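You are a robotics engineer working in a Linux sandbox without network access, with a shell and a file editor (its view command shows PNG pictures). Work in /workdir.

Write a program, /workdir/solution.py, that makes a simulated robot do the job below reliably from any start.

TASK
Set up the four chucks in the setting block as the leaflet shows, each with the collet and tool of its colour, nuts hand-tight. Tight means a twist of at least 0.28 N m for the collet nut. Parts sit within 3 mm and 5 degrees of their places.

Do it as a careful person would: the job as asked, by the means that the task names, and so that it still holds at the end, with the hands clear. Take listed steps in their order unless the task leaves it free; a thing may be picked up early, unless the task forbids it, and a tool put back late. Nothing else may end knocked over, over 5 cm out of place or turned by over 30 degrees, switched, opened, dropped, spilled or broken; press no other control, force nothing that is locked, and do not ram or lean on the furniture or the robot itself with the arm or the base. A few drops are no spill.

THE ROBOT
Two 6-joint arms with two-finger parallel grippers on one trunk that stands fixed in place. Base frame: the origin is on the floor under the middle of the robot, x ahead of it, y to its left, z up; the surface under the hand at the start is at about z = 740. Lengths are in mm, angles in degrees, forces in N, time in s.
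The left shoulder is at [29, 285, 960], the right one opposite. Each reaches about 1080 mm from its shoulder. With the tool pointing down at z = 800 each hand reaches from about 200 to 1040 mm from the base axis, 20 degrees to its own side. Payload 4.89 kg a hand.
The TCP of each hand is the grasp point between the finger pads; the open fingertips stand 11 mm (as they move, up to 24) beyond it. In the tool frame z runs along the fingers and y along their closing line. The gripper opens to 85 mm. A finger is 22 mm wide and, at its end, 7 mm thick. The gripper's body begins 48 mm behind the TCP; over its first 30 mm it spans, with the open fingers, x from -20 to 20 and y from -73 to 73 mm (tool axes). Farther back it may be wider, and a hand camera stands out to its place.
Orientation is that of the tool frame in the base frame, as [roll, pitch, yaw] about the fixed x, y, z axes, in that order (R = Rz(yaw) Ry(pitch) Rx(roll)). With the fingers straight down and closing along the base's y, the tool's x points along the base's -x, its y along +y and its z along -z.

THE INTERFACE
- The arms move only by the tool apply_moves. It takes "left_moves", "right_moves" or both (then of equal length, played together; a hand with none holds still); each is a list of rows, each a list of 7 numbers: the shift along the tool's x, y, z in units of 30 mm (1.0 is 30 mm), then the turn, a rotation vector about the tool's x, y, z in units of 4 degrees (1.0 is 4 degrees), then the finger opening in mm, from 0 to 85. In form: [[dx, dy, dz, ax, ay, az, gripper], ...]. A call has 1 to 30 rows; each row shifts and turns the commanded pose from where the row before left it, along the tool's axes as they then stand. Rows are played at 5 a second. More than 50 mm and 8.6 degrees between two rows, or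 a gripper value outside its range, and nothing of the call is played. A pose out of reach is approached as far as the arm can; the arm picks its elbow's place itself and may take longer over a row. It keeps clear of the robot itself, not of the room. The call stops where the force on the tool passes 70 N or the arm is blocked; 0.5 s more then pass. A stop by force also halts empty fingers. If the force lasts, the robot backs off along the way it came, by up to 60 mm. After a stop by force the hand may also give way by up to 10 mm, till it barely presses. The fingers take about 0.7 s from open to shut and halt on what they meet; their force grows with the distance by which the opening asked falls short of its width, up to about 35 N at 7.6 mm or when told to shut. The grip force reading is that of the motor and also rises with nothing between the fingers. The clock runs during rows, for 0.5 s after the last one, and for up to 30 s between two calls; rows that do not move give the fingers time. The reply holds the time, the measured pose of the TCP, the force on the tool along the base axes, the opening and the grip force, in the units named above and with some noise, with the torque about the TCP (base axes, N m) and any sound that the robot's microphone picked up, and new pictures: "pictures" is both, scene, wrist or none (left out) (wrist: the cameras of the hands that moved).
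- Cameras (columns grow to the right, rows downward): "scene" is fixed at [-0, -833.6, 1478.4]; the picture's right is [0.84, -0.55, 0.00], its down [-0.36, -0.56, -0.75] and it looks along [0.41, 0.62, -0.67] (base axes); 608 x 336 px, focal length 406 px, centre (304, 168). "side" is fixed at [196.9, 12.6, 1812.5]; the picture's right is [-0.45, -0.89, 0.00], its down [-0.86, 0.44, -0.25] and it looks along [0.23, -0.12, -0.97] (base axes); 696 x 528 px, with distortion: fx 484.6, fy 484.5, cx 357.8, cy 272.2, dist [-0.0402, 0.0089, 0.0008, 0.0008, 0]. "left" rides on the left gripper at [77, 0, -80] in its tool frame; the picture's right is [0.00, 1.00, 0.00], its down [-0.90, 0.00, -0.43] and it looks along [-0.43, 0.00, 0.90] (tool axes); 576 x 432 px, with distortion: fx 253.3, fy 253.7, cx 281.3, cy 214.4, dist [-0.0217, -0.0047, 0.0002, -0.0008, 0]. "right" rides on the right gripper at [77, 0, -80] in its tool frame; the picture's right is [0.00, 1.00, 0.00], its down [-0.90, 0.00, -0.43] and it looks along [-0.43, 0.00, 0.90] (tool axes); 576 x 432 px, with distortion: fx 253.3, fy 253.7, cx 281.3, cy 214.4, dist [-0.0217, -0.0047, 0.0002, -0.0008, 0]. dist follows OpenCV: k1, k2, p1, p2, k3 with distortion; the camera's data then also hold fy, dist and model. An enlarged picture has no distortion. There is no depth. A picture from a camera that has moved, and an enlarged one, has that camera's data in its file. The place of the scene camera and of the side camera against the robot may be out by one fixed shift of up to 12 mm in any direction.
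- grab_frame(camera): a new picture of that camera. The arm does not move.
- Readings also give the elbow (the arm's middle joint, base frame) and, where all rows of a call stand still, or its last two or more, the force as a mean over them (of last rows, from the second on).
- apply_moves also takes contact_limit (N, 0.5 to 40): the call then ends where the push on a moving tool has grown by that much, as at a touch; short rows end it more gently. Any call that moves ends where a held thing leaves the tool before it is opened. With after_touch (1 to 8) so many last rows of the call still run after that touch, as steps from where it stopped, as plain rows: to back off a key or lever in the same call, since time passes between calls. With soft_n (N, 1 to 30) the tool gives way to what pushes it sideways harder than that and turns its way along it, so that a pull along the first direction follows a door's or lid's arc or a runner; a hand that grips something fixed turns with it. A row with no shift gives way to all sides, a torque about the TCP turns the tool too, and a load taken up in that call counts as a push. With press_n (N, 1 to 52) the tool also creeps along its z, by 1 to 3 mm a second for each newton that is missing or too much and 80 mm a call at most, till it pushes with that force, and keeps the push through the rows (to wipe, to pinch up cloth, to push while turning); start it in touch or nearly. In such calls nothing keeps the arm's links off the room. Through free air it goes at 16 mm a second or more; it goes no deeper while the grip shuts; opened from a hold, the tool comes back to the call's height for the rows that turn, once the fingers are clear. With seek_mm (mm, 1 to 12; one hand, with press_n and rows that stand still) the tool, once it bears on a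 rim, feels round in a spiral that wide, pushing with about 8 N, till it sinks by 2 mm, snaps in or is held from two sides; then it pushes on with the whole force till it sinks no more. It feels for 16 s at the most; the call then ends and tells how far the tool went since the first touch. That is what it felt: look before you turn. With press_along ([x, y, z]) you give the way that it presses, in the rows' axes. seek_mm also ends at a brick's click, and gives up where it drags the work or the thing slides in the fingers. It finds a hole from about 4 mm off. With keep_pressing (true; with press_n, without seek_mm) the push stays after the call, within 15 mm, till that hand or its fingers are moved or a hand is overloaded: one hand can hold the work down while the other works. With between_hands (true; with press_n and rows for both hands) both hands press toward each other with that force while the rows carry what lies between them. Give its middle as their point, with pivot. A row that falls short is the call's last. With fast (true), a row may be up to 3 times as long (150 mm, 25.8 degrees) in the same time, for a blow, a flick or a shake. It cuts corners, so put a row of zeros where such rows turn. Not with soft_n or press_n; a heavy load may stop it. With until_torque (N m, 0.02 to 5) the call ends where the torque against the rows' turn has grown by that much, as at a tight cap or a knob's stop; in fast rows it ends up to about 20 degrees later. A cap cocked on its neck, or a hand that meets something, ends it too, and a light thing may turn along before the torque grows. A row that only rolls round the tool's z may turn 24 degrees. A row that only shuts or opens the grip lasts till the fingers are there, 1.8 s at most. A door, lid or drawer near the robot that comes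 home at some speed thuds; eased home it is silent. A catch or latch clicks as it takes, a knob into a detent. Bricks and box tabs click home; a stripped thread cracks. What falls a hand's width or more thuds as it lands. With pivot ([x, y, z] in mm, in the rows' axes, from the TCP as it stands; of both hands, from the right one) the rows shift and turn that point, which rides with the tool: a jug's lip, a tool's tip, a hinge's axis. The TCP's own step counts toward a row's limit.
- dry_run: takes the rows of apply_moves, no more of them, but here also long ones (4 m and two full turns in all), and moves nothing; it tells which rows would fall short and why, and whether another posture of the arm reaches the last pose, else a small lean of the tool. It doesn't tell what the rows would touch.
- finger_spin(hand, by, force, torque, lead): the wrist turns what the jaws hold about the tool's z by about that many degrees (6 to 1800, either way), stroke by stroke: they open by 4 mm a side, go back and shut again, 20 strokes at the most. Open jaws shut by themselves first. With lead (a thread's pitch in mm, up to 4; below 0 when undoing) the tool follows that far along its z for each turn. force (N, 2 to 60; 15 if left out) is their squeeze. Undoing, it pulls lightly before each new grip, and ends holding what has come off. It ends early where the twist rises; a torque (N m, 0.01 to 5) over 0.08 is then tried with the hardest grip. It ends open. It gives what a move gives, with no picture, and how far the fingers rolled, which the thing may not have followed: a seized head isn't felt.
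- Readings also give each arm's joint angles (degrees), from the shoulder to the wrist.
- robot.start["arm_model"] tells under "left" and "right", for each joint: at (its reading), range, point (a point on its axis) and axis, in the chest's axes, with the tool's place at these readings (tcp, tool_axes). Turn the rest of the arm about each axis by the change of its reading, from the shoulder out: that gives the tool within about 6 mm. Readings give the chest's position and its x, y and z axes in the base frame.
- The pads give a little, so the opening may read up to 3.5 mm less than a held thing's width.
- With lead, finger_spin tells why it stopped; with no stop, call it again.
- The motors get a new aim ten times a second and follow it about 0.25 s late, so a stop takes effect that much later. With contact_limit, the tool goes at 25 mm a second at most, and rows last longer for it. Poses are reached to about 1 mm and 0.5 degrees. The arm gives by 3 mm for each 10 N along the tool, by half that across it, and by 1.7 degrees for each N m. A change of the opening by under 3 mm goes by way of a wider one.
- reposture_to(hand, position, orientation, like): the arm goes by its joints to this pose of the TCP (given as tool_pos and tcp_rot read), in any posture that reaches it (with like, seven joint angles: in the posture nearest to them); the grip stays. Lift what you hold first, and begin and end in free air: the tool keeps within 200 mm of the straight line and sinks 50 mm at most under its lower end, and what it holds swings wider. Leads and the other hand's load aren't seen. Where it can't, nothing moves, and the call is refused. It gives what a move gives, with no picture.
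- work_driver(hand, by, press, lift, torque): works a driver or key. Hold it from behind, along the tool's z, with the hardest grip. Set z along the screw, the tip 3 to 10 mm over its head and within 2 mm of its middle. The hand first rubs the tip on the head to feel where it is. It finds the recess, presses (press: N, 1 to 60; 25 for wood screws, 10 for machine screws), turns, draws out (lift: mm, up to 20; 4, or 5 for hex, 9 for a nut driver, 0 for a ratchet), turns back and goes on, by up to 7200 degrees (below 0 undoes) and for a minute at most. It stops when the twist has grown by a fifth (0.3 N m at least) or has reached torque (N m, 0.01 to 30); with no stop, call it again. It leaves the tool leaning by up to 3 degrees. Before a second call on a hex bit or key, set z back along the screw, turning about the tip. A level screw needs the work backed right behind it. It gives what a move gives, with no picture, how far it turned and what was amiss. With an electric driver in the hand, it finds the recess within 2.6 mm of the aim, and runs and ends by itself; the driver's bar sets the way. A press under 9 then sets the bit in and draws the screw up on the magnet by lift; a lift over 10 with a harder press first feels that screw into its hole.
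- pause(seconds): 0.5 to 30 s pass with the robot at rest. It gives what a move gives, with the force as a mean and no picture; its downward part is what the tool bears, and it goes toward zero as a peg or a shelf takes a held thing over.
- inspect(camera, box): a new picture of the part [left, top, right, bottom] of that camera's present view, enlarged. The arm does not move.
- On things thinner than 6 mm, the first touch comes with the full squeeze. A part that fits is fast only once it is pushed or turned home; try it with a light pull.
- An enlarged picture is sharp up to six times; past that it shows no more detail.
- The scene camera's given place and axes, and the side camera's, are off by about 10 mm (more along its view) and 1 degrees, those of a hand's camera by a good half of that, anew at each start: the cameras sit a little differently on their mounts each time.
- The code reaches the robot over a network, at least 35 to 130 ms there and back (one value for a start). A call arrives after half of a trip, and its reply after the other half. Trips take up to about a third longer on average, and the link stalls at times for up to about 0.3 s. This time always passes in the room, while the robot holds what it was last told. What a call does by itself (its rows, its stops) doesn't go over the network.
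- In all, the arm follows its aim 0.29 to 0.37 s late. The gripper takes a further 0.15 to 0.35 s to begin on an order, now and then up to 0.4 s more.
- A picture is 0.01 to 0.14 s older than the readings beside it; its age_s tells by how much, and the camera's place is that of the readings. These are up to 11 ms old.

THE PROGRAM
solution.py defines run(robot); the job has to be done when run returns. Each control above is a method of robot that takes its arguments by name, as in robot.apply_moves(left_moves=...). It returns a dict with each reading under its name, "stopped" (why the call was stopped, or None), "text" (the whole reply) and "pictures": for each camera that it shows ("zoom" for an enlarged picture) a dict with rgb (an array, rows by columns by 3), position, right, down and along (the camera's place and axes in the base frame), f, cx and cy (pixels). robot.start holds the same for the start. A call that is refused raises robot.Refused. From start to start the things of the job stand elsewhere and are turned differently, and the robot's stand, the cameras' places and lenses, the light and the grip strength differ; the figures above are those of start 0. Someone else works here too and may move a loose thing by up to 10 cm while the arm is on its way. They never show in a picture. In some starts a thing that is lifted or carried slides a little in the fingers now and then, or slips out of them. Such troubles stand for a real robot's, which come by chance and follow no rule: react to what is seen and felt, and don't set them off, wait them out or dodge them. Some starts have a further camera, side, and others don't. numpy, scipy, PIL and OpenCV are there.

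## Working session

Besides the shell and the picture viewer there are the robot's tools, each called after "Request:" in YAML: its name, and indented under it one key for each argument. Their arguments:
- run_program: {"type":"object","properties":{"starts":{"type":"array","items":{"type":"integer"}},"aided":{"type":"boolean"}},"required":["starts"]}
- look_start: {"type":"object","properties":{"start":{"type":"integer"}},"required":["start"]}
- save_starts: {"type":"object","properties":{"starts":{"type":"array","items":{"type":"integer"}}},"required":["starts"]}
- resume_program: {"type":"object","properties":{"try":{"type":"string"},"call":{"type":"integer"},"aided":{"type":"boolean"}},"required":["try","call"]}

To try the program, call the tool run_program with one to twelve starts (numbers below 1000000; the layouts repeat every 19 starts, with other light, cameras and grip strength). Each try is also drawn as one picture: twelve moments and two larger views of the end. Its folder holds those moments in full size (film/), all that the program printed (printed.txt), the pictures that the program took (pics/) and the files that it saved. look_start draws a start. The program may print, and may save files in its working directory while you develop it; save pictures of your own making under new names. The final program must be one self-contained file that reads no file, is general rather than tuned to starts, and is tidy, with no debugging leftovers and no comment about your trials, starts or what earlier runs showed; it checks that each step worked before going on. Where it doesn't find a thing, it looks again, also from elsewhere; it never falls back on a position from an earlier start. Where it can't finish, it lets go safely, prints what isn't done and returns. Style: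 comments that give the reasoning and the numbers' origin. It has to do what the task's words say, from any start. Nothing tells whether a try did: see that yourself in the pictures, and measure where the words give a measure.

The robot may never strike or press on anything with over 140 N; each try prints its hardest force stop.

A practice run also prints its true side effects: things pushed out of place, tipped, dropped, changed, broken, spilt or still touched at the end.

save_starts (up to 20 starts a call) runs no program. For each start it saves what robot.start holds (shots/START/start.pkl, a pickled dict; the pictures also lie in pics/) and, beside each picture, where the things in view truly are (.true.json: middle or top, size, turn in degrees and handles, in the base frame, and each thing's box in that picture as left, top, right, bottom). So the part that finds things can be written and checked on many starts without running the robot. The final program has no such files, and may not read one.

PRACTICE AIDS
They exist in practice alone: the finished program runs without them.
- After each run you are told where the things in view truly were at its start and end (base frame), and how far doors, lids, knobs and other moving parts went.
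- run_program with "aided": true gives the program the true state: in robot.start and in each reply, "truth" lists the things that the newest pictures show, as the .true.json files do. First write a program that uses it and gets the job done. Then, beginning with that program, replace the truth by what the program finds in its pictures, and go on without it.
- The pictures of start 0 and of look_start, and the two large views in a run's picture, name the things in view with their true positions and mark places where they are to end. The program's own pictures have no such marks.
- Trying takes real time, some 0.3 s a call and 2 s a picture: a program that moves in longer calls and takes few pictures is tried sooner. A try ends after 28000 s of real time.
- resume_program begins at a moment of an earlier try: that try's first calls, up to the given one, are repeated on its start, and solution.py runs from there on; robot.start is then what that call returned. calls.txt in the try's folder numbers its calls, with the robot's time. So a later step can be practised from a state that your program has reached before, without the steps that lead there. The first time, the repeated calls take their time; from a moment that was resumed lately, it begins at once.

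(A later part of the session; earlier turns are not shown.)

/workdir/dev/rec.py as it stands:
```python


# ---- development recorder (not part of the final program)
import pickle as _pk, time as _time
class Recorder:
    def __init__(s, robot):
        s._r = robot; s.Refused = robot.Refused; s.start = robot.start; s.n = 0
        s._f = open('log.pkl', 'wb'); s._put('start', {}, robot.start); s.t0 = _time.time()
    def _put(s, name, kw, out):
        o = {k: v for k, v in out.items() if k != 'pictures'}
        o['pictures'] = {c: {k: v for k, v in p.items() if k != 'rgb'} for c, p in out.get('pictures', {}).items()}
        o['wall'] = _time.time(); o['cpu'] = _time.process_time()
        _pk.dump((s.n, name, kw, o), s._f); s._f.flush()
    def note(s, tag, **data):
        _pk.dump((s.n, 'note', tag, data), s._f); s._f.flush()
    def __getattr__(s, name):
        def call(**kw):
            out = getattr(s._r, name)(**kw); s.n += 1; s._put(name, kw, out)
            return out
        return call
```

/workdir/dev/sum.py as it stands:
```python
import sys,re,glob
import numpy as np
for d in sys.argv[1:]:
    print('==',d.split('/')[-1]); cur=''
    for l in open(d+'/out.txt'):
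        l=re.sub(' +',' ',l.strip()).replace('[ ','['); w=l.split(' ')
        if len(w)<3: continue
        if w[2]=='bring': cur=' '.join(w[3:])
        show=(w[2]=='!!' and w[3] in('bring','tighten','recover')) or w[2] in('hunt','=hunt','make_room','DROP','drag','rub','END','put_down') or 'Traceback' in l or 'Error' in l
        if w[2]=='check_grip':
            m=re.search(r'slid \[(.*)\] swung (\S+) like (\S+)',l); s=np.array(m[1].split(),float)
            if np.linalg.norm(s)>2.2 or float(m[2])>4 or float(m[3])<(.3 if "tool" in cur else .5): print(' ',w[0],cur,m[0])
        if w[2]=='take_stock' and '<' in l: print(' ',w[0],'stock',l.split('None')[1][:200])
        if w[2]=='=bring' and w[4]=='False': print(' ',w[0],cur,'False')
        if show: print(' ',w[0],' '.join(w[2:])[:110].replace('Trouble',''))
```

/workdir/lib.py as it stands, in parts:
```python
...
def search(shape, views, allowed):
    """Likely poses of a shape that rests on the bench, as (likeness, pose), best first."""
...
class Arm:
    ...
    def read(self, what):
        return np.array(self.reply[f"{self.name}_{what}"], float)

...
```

View /workdir/v/p.png

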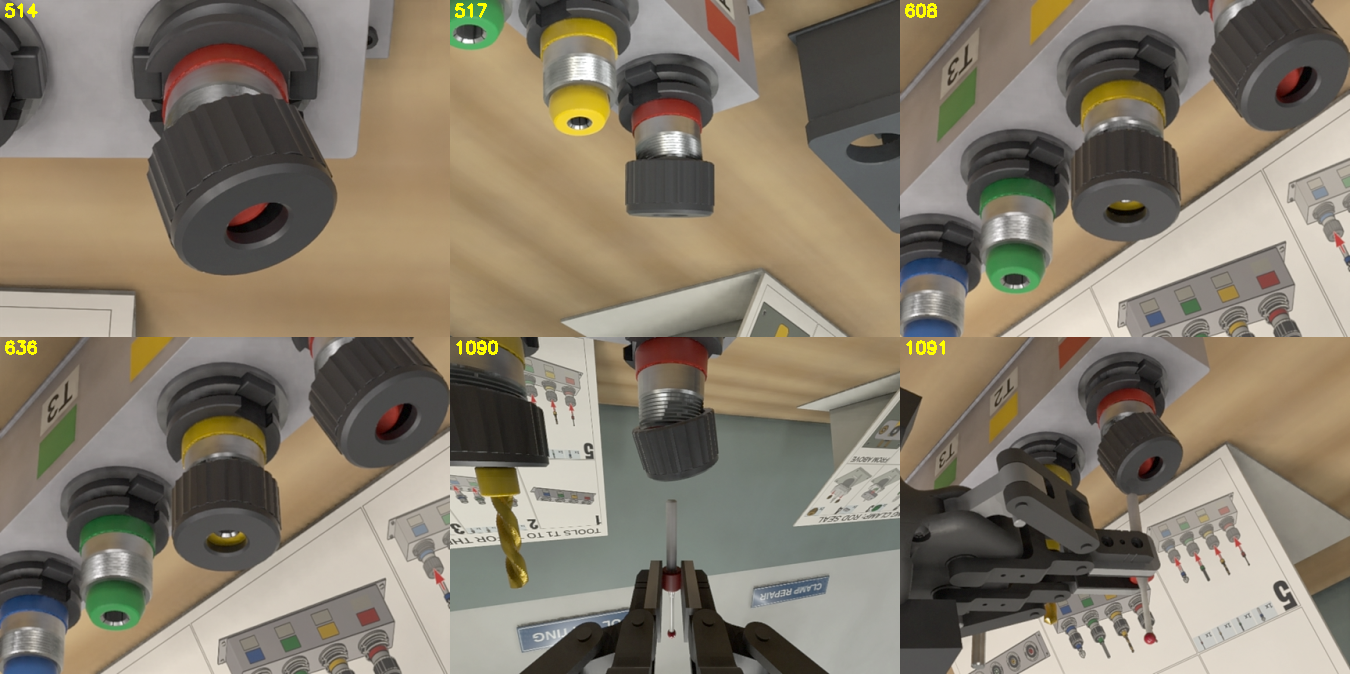

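```bash
cd /workdir && cat > /tmp/a.py <<'E'
import re,glob,collections,numpy as np
D=collections.defaultdict(list)
for d in sorted(glob.glob('runs/01[459]_*')+glob.glob('runs/022*')):
    L=open(d+'/out.txt').read().split('\n')
    for i,l in enumerate(L):
        m=re.search(r'^\s*(\d+).*height_over_seat \w+ \d (?:\w+ )?(chuck|collet|nut|tool) -> (\S+)',l)
        if m:
            f=[re.search(r't(\S+)@.*, (\S+)\)',x) for x in L[i-2:i]]
            if all(f):
                s,t=max((float(x[2]),float(x[1])) for x in f); D[m[2],m[3]=='inf'].append((s,t,float(m[3]),d[5:],int(m[1])))
for k,v in sorted(D.items()):
    s=np.array([x[0] for x in v]); print(k,len(v),np.percentile(s,[0,1,5,25,50,95,100]).round(2),'tilt max',max(x[1] for x in v)); print('   ',sorted(v,reverse=k[1])[:5])
E
python3 /tmp/a.py; python3 dev/sum.py runs/022_start264 | cut -c1-170 | head -8;  python3 dev/sum.py runs/022_start265 | grep -v "hunt" | cut -c1-190 | head -70
```

```text
== 022_start264
  114 stock  16: <green chuck [788.3 391.2 743.9] t74.9@92> cpu18
  266 DROP <green chuck [735.7 99.1 823.1] t35.7@69> 9 22
  268 !! bring ('dev drop of green chuck')
  344 hunt green chuck [32] ((0.45, <green chuck [829.7 -9.3 751.4] t0.0@0>))
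  364 =hunt -> False cpu10
  364 !! bring ('the green chuck is nowhere to be seen')
  470 hunt green chuck [48] ((0.38, <green chuck [720.3 -122.7 854.7] l0@-87 y-0>), (0.45, <green chuck [829.7 -9.3 
== 022_start265
  114 stock  16: <green chuck [647.3 296.8 744.3] t74.8@89> <blue chuck [668.5 30. 744.1] t74.4@-174> cpu19
  126 DROP <red chuck [729.7 47.4 835.9] t0.1@40> 8 13
  128 !! bring ('dev drop of red chuck')
  202 stock  16: <green chuck [647.2 296.5 743.8] t74.9@89> <red chuck [632.6 129.5 747.2] t77.2@-156> <blue chuck [663.5 50.2 743.9] t74.8@-176> cpu17
  257 !! bring ('the red chuck is no longer where it was')
  329 stock  15: <green chuck [647.3 297. 744.1] t74.7@89> <red chuck [632. 130.2 746.9] t77.0@-156> <blue chuck [663.7 50.3 744.3] t74.9@-176> cpu14
  347 2 green chuck 0 slid [4.5 0.1 0.6] swung 40.3 like 0.82
  409 !! bring ('the blue chuck slipped out of the fingers')
  492 stock  14: <blue chuck [628.5 84.8 761.8] t90.6@-158> <red chuck [633.2 127. 744.2] t74.8@-159> cpu26
  512 3 blue chuck 0 slid [-2.5 -0.2 3.6] swung 26.4 like 0.69
  516 3 blue chuck 0 slid [1.6 0.1 -3. ] swung 0.9 like 0.69
  568 0 red chuck 1 slid [-1.3 0. 4. ] swung 27.6 like 0.79
  570 !! bring ('the red chuck slipped out of the fingers')
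  680 !! bring ('the red chuck is nowhere to be seen')
  822 !! bring ('the red chuck is nowhere to be seen')
  964 !! bring ('the red chuck is nowhere to be seen')
  1106 !! bring ('the red chuck is nowhere to be seen')
  1248 !! bring ('the red chuck is nowhere to be seen')
  1381 !! bring ('the red chuck is nowhere to be seen')
  1746 DROP <yellow tool [730.5 -31.5 895.8] t0.3@108> 14 19
  1748 !! bring ('dev drop of yellow tool')
  1944 DROP <blue tool [729.6 -186.9 894.5] t0.1@15> 11 14
  1946 !! bring ('dev drop of blue tool')
  2097 stock  5: <blue tool [702.3 -254.7 745.4] t86.0@-92> <yellow tool [688.7 -31.9 746.7] t90.0@91> cpu40
  2106 make_room <yellow tool [688.9 -31.9 746. ] t89.6@91> [24]
  2106 drag <yellow tool [688.9 -31.9 746. ] t89.6@91>
  2106 rub <yellow tool [688.9 -31.9 746. ] t89.6@91>
  2106 rub <yellow tool [688.9 -31.9 746. ] t89.6@91>
  2106 !! bring ("the yellow tool lies out of the fingers' reach")
  2259 stock  5: <blue tool [702.5 -254.7 745.3] t85.7@-92> <yellow tool [689. -31.7 746.5] t90.1@91> cpu40
  2281 !! bring ('the blue tool slipped out of the fingers')
  2423 stock  5: <blue tool [591.2 -82.3 744.1] t83.8@13> <yellow tool [690. -31.5 746.7] t90.4@92> cpu29
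  2432 make_room <yellow tool [689. -31.9 746. ] t89.7@91> [24]
  2432 rub <yellow tool [689. -31.9 746. ] t89.7@91>
  2432 rub <yellow tool [689. -31.9 746. ] t89.7@91>
  2432 drag <yellow tool [689. -31.9 746. ] t89.7@91>
  2442 put_down right
  2446 1 yellow tool 1 False
  2587 stock  5: <blue tool [547. -41.4 744.6] t84.7@91> <yellow tool [690.5 -32. 746.5] t90.1@92> cpu29
  2596 make_room <yellow tool [689. -31.7 745.9] t89.7@91> [24]
  2596 rub <yellow tool [689. -31.7 745.9] t89.7@91>
  2596 drag <yellow tool [689. -31.7 745.9] t89.7@91>
  2596 rub <yellow tool [689. -31.7 745.9] t89.7@91>
  2596 !! bring ("the yellow tool lies out of the fingers' reach")
  2749 stock  5: <blue tool [546.5 -41.5 744.7] t85.1@90> <yellow tool [688.8 -31.8 746.2] t89.7@91> cpu43
  2795 make_room <yellow tool [688.5 -31.8 746.7] t89.9@90> [24]
  2795 drag <yellow tool [688.5 -31.8 746.7] t89.9@90>
  2795 rub <yellow tool [688.5 -31.8 746.7] t89.9@90>
  2795 rub <yellow tool [688.5 -31.8 746.7] t89.9@90>
  2795 !! bring ("the yellow tool lies out of the fingers' reach")
  2921 make_room <yellow tool [693.4 47.2 739.6] t0.2@-84> [24]
  2921 !! bring ("the yellow tool lies out of the fingers' reach")
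  3092 stock  4: <yellow tool [677.1 6.1 779.5] l45@-115 y131> cpu43
  3101 make_room <yellow tool [677.7 5.7 779.5] l45@-114 y131> [24]
  3101 drag <yellow tool [677.7 5.7 779.5] l45@-114 y131>
  3101 rub <yellow tool [677.7 5.7 779.5] l45@-114 y131>
  3101 rub <yellow tool [677.7 5.7 779.5] l45@-114 y131>
  3106 !! bring ('the yellow tool is no longer where it was')
  3250 stock  4: <yellow tool [678. 5.5 779.7] l45@-114 y131> cpu37
  3259 make_room <yellow tool [677.6 5.4 779.9] l45@-114 y131> [24]
  3259 rub <yellow tool [677.6 5.4 779.9] l45@-114 y131>
  3259 rub <yellow tool [677.6 5.4 779.9] l45@-114 y131>
  3264 !! bring ('the yellow tool is no longer where it was')
  3417 stock  4: <yellow tool [688.9 -31.8 746.2] t89.9@91> cpu39
  3426 make_room <yellow tool [689.1 -31.7 746.2] t89.6@91> [24]
  3426 rub <yellow tool [689.1 -31.7 746.2] t89.6@91>
  3426 rub <yellow tool [689.1 -31.7 746.2] t89.6@91>
  3426 drag <yellow tool [689.1 -31.7 746.2] t89.6@91>
  3426 !! bring ("the yellow tool lies out of the fingers' reach")
```

```bash
cd /workdir && sed -i "s/m=re.search(r'^\\\\s\*(\\\\d+).\*height_over_seat/l=re.sub(' +',' ',l); m=re.search(r'^\\\\s*(\\\\d+).*height_over_seat/" /tmp/a.py && python3 /tmp/a.py; cat > dev/slips.py <<'E'
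import re,glob,collections,sys
C=collections.defaultdict(lambda:[0,0])
for d in sorted(glob.glob('runs/01[3459]_*')+glob.glob('runs/02[2-9]*')):
    cur=None
    for l in open(d+'/out.txt'):
        l=re.sub(' +',' ',l.strip()).replace('[ ','[')
        m=re.match(r'(\d+) (\d+) take <(?:\w+ )?(\w+) \[(.*?)\] (\S+)@.*Plan\((\w+) \[.*?\] (.*) o',l)
        if m: cur=(m[3],'stand' if m[5][0]=='t' and float(m[5][1:])<10 else 'lie'); C[cur][0]+=1; n0,t0=int(m[1]),int(m[2]); g=m[7]; chk=''
        if 'check_grip' in l and 'slid' in l: chk+=' |'+l.split('None')[1][:38]
        if '!! bring' in l and 'slipped' in l:
            C[cur][1]+=1
            if cur[0]==sys.argv[1]: print(d[5:],cur,n0,'+%d calls +%ds'%(int(l.split()[0])-n0,int(l.split()[1])-t0),g,chk)
print(dict(C))
E
python3 dev/slips.py chuck
```

```text
('chuck', False) 343 [0.53 0.57 0.61 0.67 0.7  0.76 0.85] tilt max 2.5
    [(0.53, 0.2, -0.87, '022_start260', 152), (0.55, 0.2, -1.27, '019_start252', 163), (0.56, 0.3, 6.14, '019_start254', 249), (0.57, 0.3, -1.84, '022_start262', 484), (0.58, 0.3, 6.5, '014_start216', 214)]
('chuck', True) 79 [0.04 0.05 0.05 0.06 0.06 0.09 0.1 ] tilt max 1.1
    [(0.1, 0.7, inf, '015_start236', 311), (0.1, 0.6, inf, '019_start251', 281), (0.1, 0.0, inf, '022_start264', 368), (0.09, 1.0, inf, '015_start246', 141), (0.09, 0.6, inf, '022_start265', 415)]
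('collet', False) 179 [0.59 0.69 0.85 0.98 0.99 1.   1.  ] tilt max 1.3
    [(0.59, 0.5, 0.53, '014_start209', 425), (0.68, 0.8, -0.86, '014_start222', 351), (0.69, 0.9, 3.66, '014_start212', 469), (0.73, 0.3, 4.66, '014_start220', 336), (0.73, 0.9, -0.02, '014_start211', 423)]
('collet', True) 71 [0.   0.   0.02 0.06 0.09 0.16 0.21] tilt max 1.1
    [(0.21, 0.3, inf, '019_start255', 447), (0.17, 0.5, inf, '015_start242', 515), (0.16, 0.7, inf, '014_start209', 325), (0.16, 0.4, inf, '015_start243', 401), (0.16, 0.3, inf, '015_start242', 609)]
('nut', False) 446 [0.47 0.74 0.79 0.85 0.91 0.97 0.99] tilt max 1.2
    [(0.47, 1.2, -2.7, '022_start259', 517), (0.67, 0.2, 0.14, '014_start209', 764), (0.7, 0.3, -2.72, '014_start216', 416), (0.71, 0.2, -5.26, '014_start211', 815), (0.73, 0.5, -2.99, '014_start211', 589)]
('nut', True) 56 [0.06 0.07 0.08 0.09 0.14 0.24 0.35] tilt max 0.6
    [(0.35, 0.3, inf, '014_start209', 513), (0.26, 0.1, inf, '015_start234', 1620), (0.25, 0.6, inf, '015_start234', 1773), (0.24, 0.4, inf, '015_start234', 1961), (0.22, 0.6, inf, '015_start234', 1866)]
('tool', False) 162 [0.63 0.76 0.79 0.85 0.92 0.99 1.  ] tilt max 1.5
    [(0.63, 0.6, 0.34, '014_start216', 747), (0.76, 0.1, 0.44, '015_start242', 1188), (0.76, 0.4, 1.07, '014_start219', 558), (0.78, 0.2, 1.07, '014_start209', 879), (0.78, 0.4, 0.18, '014_start225', 553)]
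('tool', True) 158 [0.04 0.05 0.05 0.08 0.1  0.18 0.2 ] tilt max 3.6
    [(0.2, 0.8, inf, '022_start265', 1952), (0.2, 0.8, inf, '019_start247', 1071), (0.19, 0.8, inf, '022_start265', 2287), (0.19, 0.6, inf, '015_start242', 1557), (0.19, 0.3, inf, '019_start252', 1319)]
013_start194 ('chuck', 'stand') 146 +7 calls +13s l0@-161 y45 
013_start195 ('chuck', 'stand') 135 +7 calls +13s l0@9 y-0 
014_start212 ('chuck', 'stand') 137 +5 calls +8s l0@-20 y60 
015_start232 ('chuck', 'lie') 457 +5 calls +10s l30@-19 y-73 
015_start236 ('chuck', 'stand') 300 +5 calls +9s l0@-177 y30 
019_start258 ('chuck', 'stand') 240 +7 calls +9s l0@-74 y15 
019_start258 ('chuck', 'lie') 451 +5 calls +11s l20@150 y-30 
022_start260 ('chuck', 'lie') 351 +6 calls +10s l30@-99 y-44 
022_start262 ('chuck', 'stand') 253 +5 calls +8s l0@152 y30 
022_start265 ('chuck', 'lie') 402 +7 calls +12s l44@-156 y-11 
022_start265 ('chuck', 'lie') 562 +8 calls +13s l20@-159 y21  | slid [-1.3 0. 4. ] swung 27.6 like 0.
022_start268 ('chuck', 'stand') 163 +7 calls +8s l0@-3 y45 
022_start268 ('chuck', 'stand') 249 +7 calls +8s l0@-176 y45 
022_start270 ('chuck', 'lie') 397 +6 calls +11s l25@0 y-71 
{('chuck', 'stand'): [161, 8], ('chuck', 'lie'): [86, 6], ('collet', 'stand'): [205, 9], ('nut', 'stand'): [216, 12], ('tool', 'stand'): [183, 3], ('collet', 'lie'): [27, 0], ('nut', 'lie'): [7, 2], ('tool', 'lie'): [80, 5]}
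```

```bash
cd /workdir && cat build.sh && wc -l src/*.py && ls dev runs | head -80
```

```text
#!/bin/bash
# usage: build.sh [experiment.py]  -> lib.py (the program) and solution.py
cd /workdir; cat src/*.py > lib.py
if [ -n "$1" ]; then cat lib.py dev/rec.py "$@" > solution.py; else cp lib.py solution.py; fi
python3 -c "import ast;ast.parse(open('solution.py').read())"
   121 src/10_base.py
   157 src/20_view.py
    42 src/25_colour.py
   112 src/30_fit.py
   123 src/35_shapes.py
    96 src/40_block.py
   181 src/42_search.py
   132 src/44_terrain.py
   233 src/50_arm.py
   278 src/60_cell.py
   281 src/70_plan.py
   483 src/80_job.py
  2239 total
dev:
calls.py
cases.py
e_collect.py
e_common.py
e_env.py
e_phys1.py
e_phys2.py
e_phys3.py
e_phys4.py
e_slide.py
ed.py
fits.py
inject.py
logs.py
mkresume.py
o.sh
pics.py
rec.py
resume.py
slips.py
sum.py
t_cal.py
t_cases.py
t_col.py
t_cover.py
t_height.py
t_hunt.py
t_parts.py
t_plan.py
t_prof.py
t_s2.py
t_search.py
t_seat.py
t_stock.py
t_ter.py
touch.py
tr.sh
trace.py

runs:
002_start0
003_start0
004_start0
005_start0
005_start10
005_start6
006_start0
006_start10
006_start11
006_start13
006_start14
006_start15
006_start16
006_start17
006_start18
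006_start2
006_start3
006_start4
007_start1
008_start1
009_start1
010_start115
010_start20
010_start39
010_start58
010_start77
010_start96
011_start20
011_start96
012_start0
012_start1
013_start190
013_start191
013_start192
013_start193
013_start194
013_start195
013_start200
013_start201
```

```bash
cd /workdir && cat src/10_base.py src/20_view.py src/25_colour.py src/30_fit.py
```

```text
"""Set up four tool chucks in their setting block: chuck, collet, nut and tool, then the nuts tight.

The block is found first and serves to calibrate both hand cameras. Every part is a turned shape
with a known profile, so it is found by its colour and located by fitting that profile to edges.
A grip is chosen together with the pose for letting go, so that a lying part is stood up on the way.
Each part is lined up by sight, lowered by feel and checked by sight. Whenever a step does not end
as meant, the hands are freed, the bench is surveyed anew and the step is planned again.

Lengths are in mm, angles in degrees, forces in N and torques in N m.
"""
from contextlib import suppress
from copy import copy
from functools import cache, cached_property
from itertools import chain, product
from operator import itemgetter

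import cv2
import numpy as np
from scipy import ndimage
from scipy.optimize import least_squares
from scipy.spatial.transform import Rotation

TABLE = 740.0                       # height of the bench, from the task
X, Y, Z = np.eye(3)
DOWN = np.diag([-1.0, 1.0, -1.0])   # tool axes with the fingers straight down
COLOURS = ("red", "yellow", "green", "blue")    # T1 to T4 on the leaflet
KINDS = ("chuck", "collet", "nut", "tool")      # in the leaflet's order


class Trouble(Exception):
    """A step did not work as meant; the caller looks again and retries."""


def cheapest(options):
    """Tuples that begin with a cost, in order and without the impossible ones."""
    return sorted((option for option in options if option[0] < np.inf), key=itemgetter(0))


def best_first(finds):
    """Tuples that begin with a score, in order."""
    return sorted(finds, key=itemgetter(0), reverse=True)


# ---------------------------------------------------------------- geometry

def norm(v):
    return np.linalg.norm(v, axis=-1)


def unit(v):
    v = np.asarray(v, float)
    return v / np.maximum(norm(v), 1e-9)[..., None]


def turn(vector):
    """Rotation matrix of a rotation vector given in degrees."""
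    return Rotation.from_rotvec(vector, degrees=True).as_matrix()


def turn_vector(matrix):
    return Rotation.from_matrix(matrix).as_rotvec(degrees=True)


def angle(a, b):
    return float(np.degrees(np.arctan2(norm(np.cross(a, b)), np.dot(a, b))))


def swing(a, b):
    """The smallest rotation that takes direction a to direction b."""
    across = np.cross(a, b)
    return turn((unit(across) if norm(across) > 1e-9 else X) * angle(a, b))


def heading(degrees):
    a = np.radians(degrees)
    return np.stack([np.cos(a), np.sin(a), 0 * a], axis=-1)


def bearing(v):
    return float(np.degrees(np.arctan2(v[1], v[0])))


def wrap(degrees, period=360.0):
    return (degrees + period / 2) % period - period / 2


def ramp(value, zero, one):
    """A soft threshold: 0 at `zero`, 1 at `one`."""
    return np.clip((value - zero) / (one - zero), 0, 1)


class Pose:
    """A frame: its origin p, and its axes as the columns of R."""

    def __init__(self, p=(0, 0, 0), R=np.eye(3)):
        self.p, self.R = np.array(p, float), np.array(R, float)

    def __matmul__(self, other):
        return Pose(self.p + self.R @ other.p, self.R @ other.R)

    @property
    def axis(self):
        return self.R[:, 2]

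    def inverse(self):
        return Pose(-self.p @ self.R, self.R.T)

    def outward(self, points):
        return np.asarray(points, float) @ self.R.T + self.p

    def inward(self, points):
        return (np.asarray(points, float) - self.p) @ self.R

    def shifted(self, by):
        return Pose(self.p + by, self.R)

    def at_height(self, z):
        return Pose([self.p[0], self.p[1], z], self.R)

    def turned(self, matrix, about):
        return Pose(about + matrix @ (self.p - about), matrix @ self.R)


# ---------------------------------------------------------------- the gripper's shape

def fingertip(opening):
    """How far the fingertips stand beyond the TCP.

    They swing on 57.5 mm links, which gives the stated 11 mm when open and 24 mm when shut.
    """
    return np.sqrt(57.5 ** 2 - (opening / 2 - 5.5) ** 2) - 33.0


def finger_boxes(opening):
    """The fingers as boxes (low corner, high corner) in the tool frame, measured by sight and touch."""
    y, tip = opening / 2, fingertip(opening)
    finger = [((-11, y, tip - 38), (11, y + 7.5, tip)),                         # pad
              ((-9, y + 7.5, tip - 42), (9, y + 14, tip - 5)),                  # its back
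              ((-20, y, -60), (20, y + 17, tip - 39)),                          # inner link
              ((-14, y + 17, tip - 50), (14, y + 33, tip - 42)),                # outer link, in three steps
              ((-14, y + 17, tip - 66), (14, 45 + 0.66 * y, tip - 50)),
              ((-14, y + 17, -85), (14, 55 + 0.44 * y, tip - 66))]
    mirrored = [((a[0], -b[1], a[2]), (b[0], -a[1], b[2])) for a, b in finger]
    return np.array(finger + mirrored + [((-20, -68, -100), (20, 68, -55))], float)


@cache
def hand_boxes(opening):
    body = [((-42, -48, -230), (42, 48, -62)),
            ((-54, -28, -150), (-42, 28, -82)),
            ((40, -26, -130), (108, 26, -62))]                                  # the camera and its bracket
    return np.vstack([finger_boxes(opening), body])


@cache
def hand_points(opening):
    """Points on the hand's surface, denser on the fingers."""
    points = []
    for low, high in hand_boxes(opening):
        counts = np.ceil((high - low) / (7.5 if high[2] > 0 else 16)).astype(int)
        grid = np.indices(counts + 1).reshape(3, -1).T / counts
        points.append(low + (high - low) * grid[(grid % 1 == 0).any(axis=1)])
    return np.vstack(points)


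class Boxes:
    """A solid made of boxes that share one frame."""

    def __init__(self, pose, boxes):
        self.pose, self.boxes = pose, np.array(boxes, float)

    def gap(self, points):
        p = self.pose.inward(points)[..., None, :]
        return norm(np.maximum(np.maximum(self.boxes[:, 0] - p, p - self.boxes[:, 1]), 0)).min(axis=-1)

    def hides(self, eye, points):
        eye = self.pose.inward(eye)
        sight = (self.pose.inward(points) - eye)[:, None] + 1e-9
        a, b = (self.boxes[:, 0] - eye) / sight, (self.boxes[:, 1] - eye) / sight
        enter, leave = np.minimum(a, b).max(axis=2), np.maximum(a, b).min(axis=2)
        return ((enter < leave) & (enter < 1) & (leave > 0)).any(axis=1)


# ---------------------------------------------------------------- pictures

MOUNT = Pose([77, 0, -80], turn(Y * -25.4) @ turn(Z * 90))      # a hand camera, as stated


class View:
    """A hand camera's picture, free of distortion, with the pose it was taken from."""

    def __init__(self, picture, arm):
        self.arm, self.opening, self.screens, self.source = arm, arm.opening, [], None
        self.f, self.middle = picture["f"], np.array([picture["cx"], picture["cy"]])
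        rgb = np.ascontiguousarray(picture["rgb"], np.uint8)
        if "dist" in picture:
            ideal = np.array([[self.f, 0, self.middle[0]], [0, self.f, self.middle[1]], [0, 0, 1]])
            lens = ideal.copy()
            lens[1, 1] = picture["fy"]
            rgb = cv2.undistort(rgb, lens, np.array(picture["dist"], float), None, ideal)
        self.size = np.array(rgb.shape[1::-1])
        self.rgb = cv2.GaussianBlur(rgb, (0, 0), 0.7)
        # The picture's axes are finer than the tool's angles. Its place can be 1 mm off the
        # tool's reading, and it is that reading which the arm is steered by.
        axes = np.array([picture[k] for k in ("right", "down", "along")], float).T
        self.reading = Pose(arm.read("tool_pos"), Rotation.from_matrix(axes).as_matrix() @ MOUNT.R.T)

    @property
    def hand(self):
        return self.reading.shifted(self.arm.bias)

    @property
    def eye(self):
        return self.hand @ self.arm.mount

    @cached_property
    def looks(self):
        return self.source.looks if self.source else materials(self)

    def shows(self, material):
        return self.looks[..., material] & self.looks[..., IN_SIGHT]

    def project(self, points):
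        q = self.eye.inward(points)
        return q[..., :2] / np.maximum(q[..., 2:], 1) * self.f + self.middle

    def on_level(self, pixels, z):
        """Where the rays through these pixels meet the height z."""
        eye = self.eye
        flat = (np.asarray(pixels, float) - self.middle) / self.f
        ray = flat @ eye.R[:, :2].T + eye.axis
        return eye.p + ray * (z - eye.p[2]) / np.minimum(ray[..., 2:], -1e-3)

    def frames(self, pixels, margin=3):
        return ((pixels > margin) & (pixels < self.size - 1 - margin)).all(axis=-1)

    def sees(self, points):
        """Whether the points are in the picture, behind neither the fingers nor a screen."""
        seen = self.frames(self.project(points))
        for screen in [Boxes(self.hand, finger_boxes(self.opening) + [[-0.8], [0.8]])] + self.screens:
            seen &= ~screen.hides(self.eye.p, points)
        return seen

    def behind(self, screens):
        """The same view, knowing of further things that stand in the way."""
        view = copy(self)
        view.screens, view.source = self.screens + screens, self
        return view

    def open_mask(self, margin=3.0):
        """1 where the picture shows the room and 0 where it shows the hand."""
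        mask = np.pad(np.ones(self.size[::-1] - 4, np.float32), 2)
        corners = np.indices((2, 2, 2)).reshape(3, -1).T
        for low, high in finger_boxes(self.opening):
            box = np.where(corners, high + margin, low - margin)
            fill_hull(mask, self.project(self.hand.outward(box)), 0)
        return mask


def tones(rgb):
    """In logarithms, exposure and colour cast only add constants; the 10 tames dark grain."""
    return np.log(rgb + np.float32(10))


def fill_hull(image, pixels, value):
    hull = cv2.convexHull(np.round(np.clip(pixels, -4000, 4000) * 8).astype(np.int32))
    cv2.fillConvexPoly(image, hull, value, shift=3)


def sample(image, pixels, border=cv2.BORDER_REPLICATE):
    """The image's values on a two-dimensional array of pixel positions."""
    return np.float32(cv2.remap(image, np.float32(pixels), None, cv2.INTER_LINEAR, borderMode=border))


def level_grid(low, high, step, z):
    x, y = np.meshgrid(np.arange(low[0], high[0], step), np.arange(low[1], high[1], step),
                       indexing="ij")
    return np.dstack([x, y, np.full(x.shape, z, float)])


# ---------------------------------------------------------------- telling materials apart

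MATERIALS = COLOURS + ("dark", "steel")
DARK, STEEL, WOOD, IN_SIGHT = 4, 5, 6, 7


def hues(tone):
    return tone[..., ::2] - tone[..., 1:2]


def wood_hue(views, points):
    """The commonest hue at these points of the bench: the wood, as this camera shows it."""
    found = np.vstack([hues(tones(sample(view.rgb, view.project(points)[None])[0]))[view.sees(points)]
                       for view in views])
    hue = np.median(found, axis=0)
    for _ in range(5):
        hue = np.average(found, axis=0, weights=np.exp(-(norm(found - hue) / 0.12) ** 2))
    return hue


def materials(view):
    """How much each pixel looks like each material, from 0 to 255, and last whether it shows the room.

    Against the wood, grey lies at hue (-0.19, 0.32) and the four paints beyond the limits below.
    Steel mirrors its surroundings, so it may well look like wood.
    """
    tone = tones(view.rgb)
    u, v = np.moveaxis(hues(tone) - view.arm.wood.astype(np.float32), 2, 0)
    woody = (np.hypot(u, v) < 0.08) & (view.rgb[..., 0] > 50)
    shade = float(np.median(tone[woody, 0]) if woody.mean() > 0.03 else np.log(150)) - tone[..., 0]
    red = ramp(u, 0.15, 0.4) * ramp(abs(v - 0.12), 0.45, 0.3)
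    yellow = ramp(v, -0.22, -0.45) * ramp(abs(u), 0.3, 0.15)
    green = ramp(-u - 0.6 * v, 0.12, 0.35) * ramp(u, -0.15, -0.3) * ramp(v, 0.4, 0.25)
    blue = ramp(v - u / 2, 0.46, 0.6) * ramp(u, -0.1, -0.2)
    bare = 1 - np.maximum.reduce([red, yellow, green, blue])
    wood = ramp(abs(v + 0.07), 0.3, 0.2) * ramp(u, 0.25, 0.15) * ramp(shade, 0.8, 0.5) * bare
    dark = ramp(shade + np.clip(v, 0, 0.3), 0.25, 0.5) * (1 - wood) * bare
    steel = bare - wood / 2
    layers = red, yellow, green, blue, dark, steel, wood, view.open_mask()
    return np.dstack([np.uint8(255 * layer) for layer in layers])


# ---------------------------------------------------------------- fitting shapes to edges

# How each material stands out from wood and steel, as weights of the tones R, G and B.
CONTRAST = np.array([(1, -0.6, -0.4), (0.45, 0.45, -0.9), (-0.9, 1, -0.1), (-0.8, 0, 0.8),
                     (-0.6, -0.3, -0.1), (0, 0, 0)])


class Outline:
    """Edge points of a model: where each is, how it runs, which way is out and what lies inside."""

    def __init__(self, table=np.zeros((0, 10))):
        self.table = table

    points = property(lambda self: self.table[:, 0:3])
    tangents = property(lambda self: self.table[:, 3:6])
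    outward = property(lambda self: self.table[:, 6:9])
    materials = property(lambda self: self.table[:, 9].astype(int))

    def add(self, points, tangents, outward, material):
        rows = np.empty((len(points), 10))
        rows[:, 0:3], rows[:, 3:6], rows[:, 6:9], rows[:, 9] = points, tangents, outward, material
        self.table = np.vstack([self.table, rows])

    def add_line(self, a, b, outward, material, gap):
        a, b = np.array(a, float), np.array(b, float)
        n = max(1, round(norm(b - a) / gap))
        self.add(a + np.outer((np.arange(n) + 0.5) / n, b - a), unit(b - a), unit(outward), material)

    def only(self, chosen):
        return Outline(self.table[chosen])

    def thinned(self, most):
        return self.only(slice(None, None, 1 + len(self.table) // most))

    def drawn(self, view, pose):
        """Its pixels, the directions along and out of it there, and the pixels to a mm."""
        world = pose.outward([self.points, self.points + self.tangents / 10, self.points + self.outward / 10])
        pixels, ahead, out = view.project(world)
        along = unit(ahead - pixels)
        across = along[:, ::-1] * (1, -1)
        across *= np.where(((out - pixels) * across).sum(axis=1) < 0, -1, 1)[:, None]
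        return pixels, along, across, view.f / max(view.eye.inward(world[0].mean(axis=0))[2], 1)


def find_edges(view, pose, outline, reach):
    """For each outline point, the best edge within `reach` mm across it.

    Returns the visible points, the edges' pixels, their normals, weights from 0 to 1, the pixels
    to a mm and whether a contrast was expected there.
    """
    outline = outline.only(view.sees(pose.outward(outline.points)))
    points, contrast = outline.points, CONTRAST[outline.materials]
    if len(points) < 5:
        return None
    pixels, along, across, scale = outline.drawn(view, pose)
    span = max(reach * scale, 2.0)
    s = np.arange(-np.ceil(span) - 2.5, np.ceil(span) + 2.6, 0.5)
    line = pixels[:, None] + s[:, None] * across[:, None]
    rgb = sum(sample(view.rgb, line + k * along[:, None]) for k in (-1.5, 0, 1.5)) / 3
    # The steepest change gives the place; the change of tone tells whether it is the right edge.
    slope, s = norm(rgb[:, 5:-3] - rgb[:, 3:-5]), s[4:-4]
    fall = np.einsum("nsc,nc->ns", tones(rgb[:, :-8]) - tones(rgb[:, 8:]), contrast)
    marked = contrast.any(axis=1)
    merit = slope * np.where(marked[:, None], ramp(fall, 0.04, 0.3), 0.5)
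    peak = (slope[:, 1:-1] >= slope[:, :-2]) & (slope[:, 1:-1] > slope[:, 2:])
    merit = merit[:, 1:-1] * peak
    best = (merit * np.exp(-0.5 * (s[1:-1] / span) ** 2)).argmax(axis=1)
    n = np.arange(len(best))
    a, b, c = (slope[n, best + k] for k in range(3))
    offset = s[best + 1] + np.clip(0.25 * (a - c) / np.minimum(a - 2 * b + c, -1e-6), -0.25, 0.25)
    weight = ramp(merit[n, best], 2.0, 10.0)        # grey levels a pixel; grain stays under 2
    return points, pixels + offset[:, None] * across, across, weight, scale, marked


def fit_edges(outline_from, place, spread, views, reaches, x=None):
    """Move a model until its outline lies on the pictures' edges.

    `place` turns the unknowns into the model's pose and `spread` says how far each may stray.
    Returns the pose and the share of the marked outline that found its edge.
    """
    spread = np.array(spread, float)
    x = 0 * spread if x is None else x.copy()
    for reach in reaches:
        pose = place(x)
        found = [(view, find_edges(view, pose, outline_from(pose.inward(view.eye.p)), reach))
                 for view in views]
        found = [(view, *edges) for view, edges in found if edges]
        if not found:
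            return pose, 0.0
        weight = np.concatenate([f[4] for f in found])
        marked = np.concatenate([f[6] for f in found])
        # An edge is good to a third of the search width, and to half a pixel at best.
        slack = np.concatenate([np.full(len(f[1]), max(reach * f[5] / 3, 0.5)) for f in found])

        def misses(x):
            pose = place(x)
            return np.concatenate([((view.project(pose.outward(points)) - pixels) * across).sum(axis=1)
                                   for view, points, pixels, across, *_ in found]) / slack

        miss = misses(x)
        slopes = np.array([(misses(x + 0.01 * e) - miss) / 0.01 for e in np.eye(len(x))]).T
        change = 0 * x
        for _ in range(6):
            # Neighbouring points err together, so about five of them count as one.
            w = weight / (1 + (miss + slopes @ change) ** 2) / 5
            change = -np.linalg.solve(slopes.T @ (slopes * w[:, None]) + np.diag(spread ** -2),
                                      slopes.T @ (w * miss) + x / spread ** 2)
        x += change
    on_edge = (abs(miss + slopes @ change) < 2) & (weight > 0.1)
    return place(x), float(on_edge[marked].sum() / max(marked.sum(), 20))
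```

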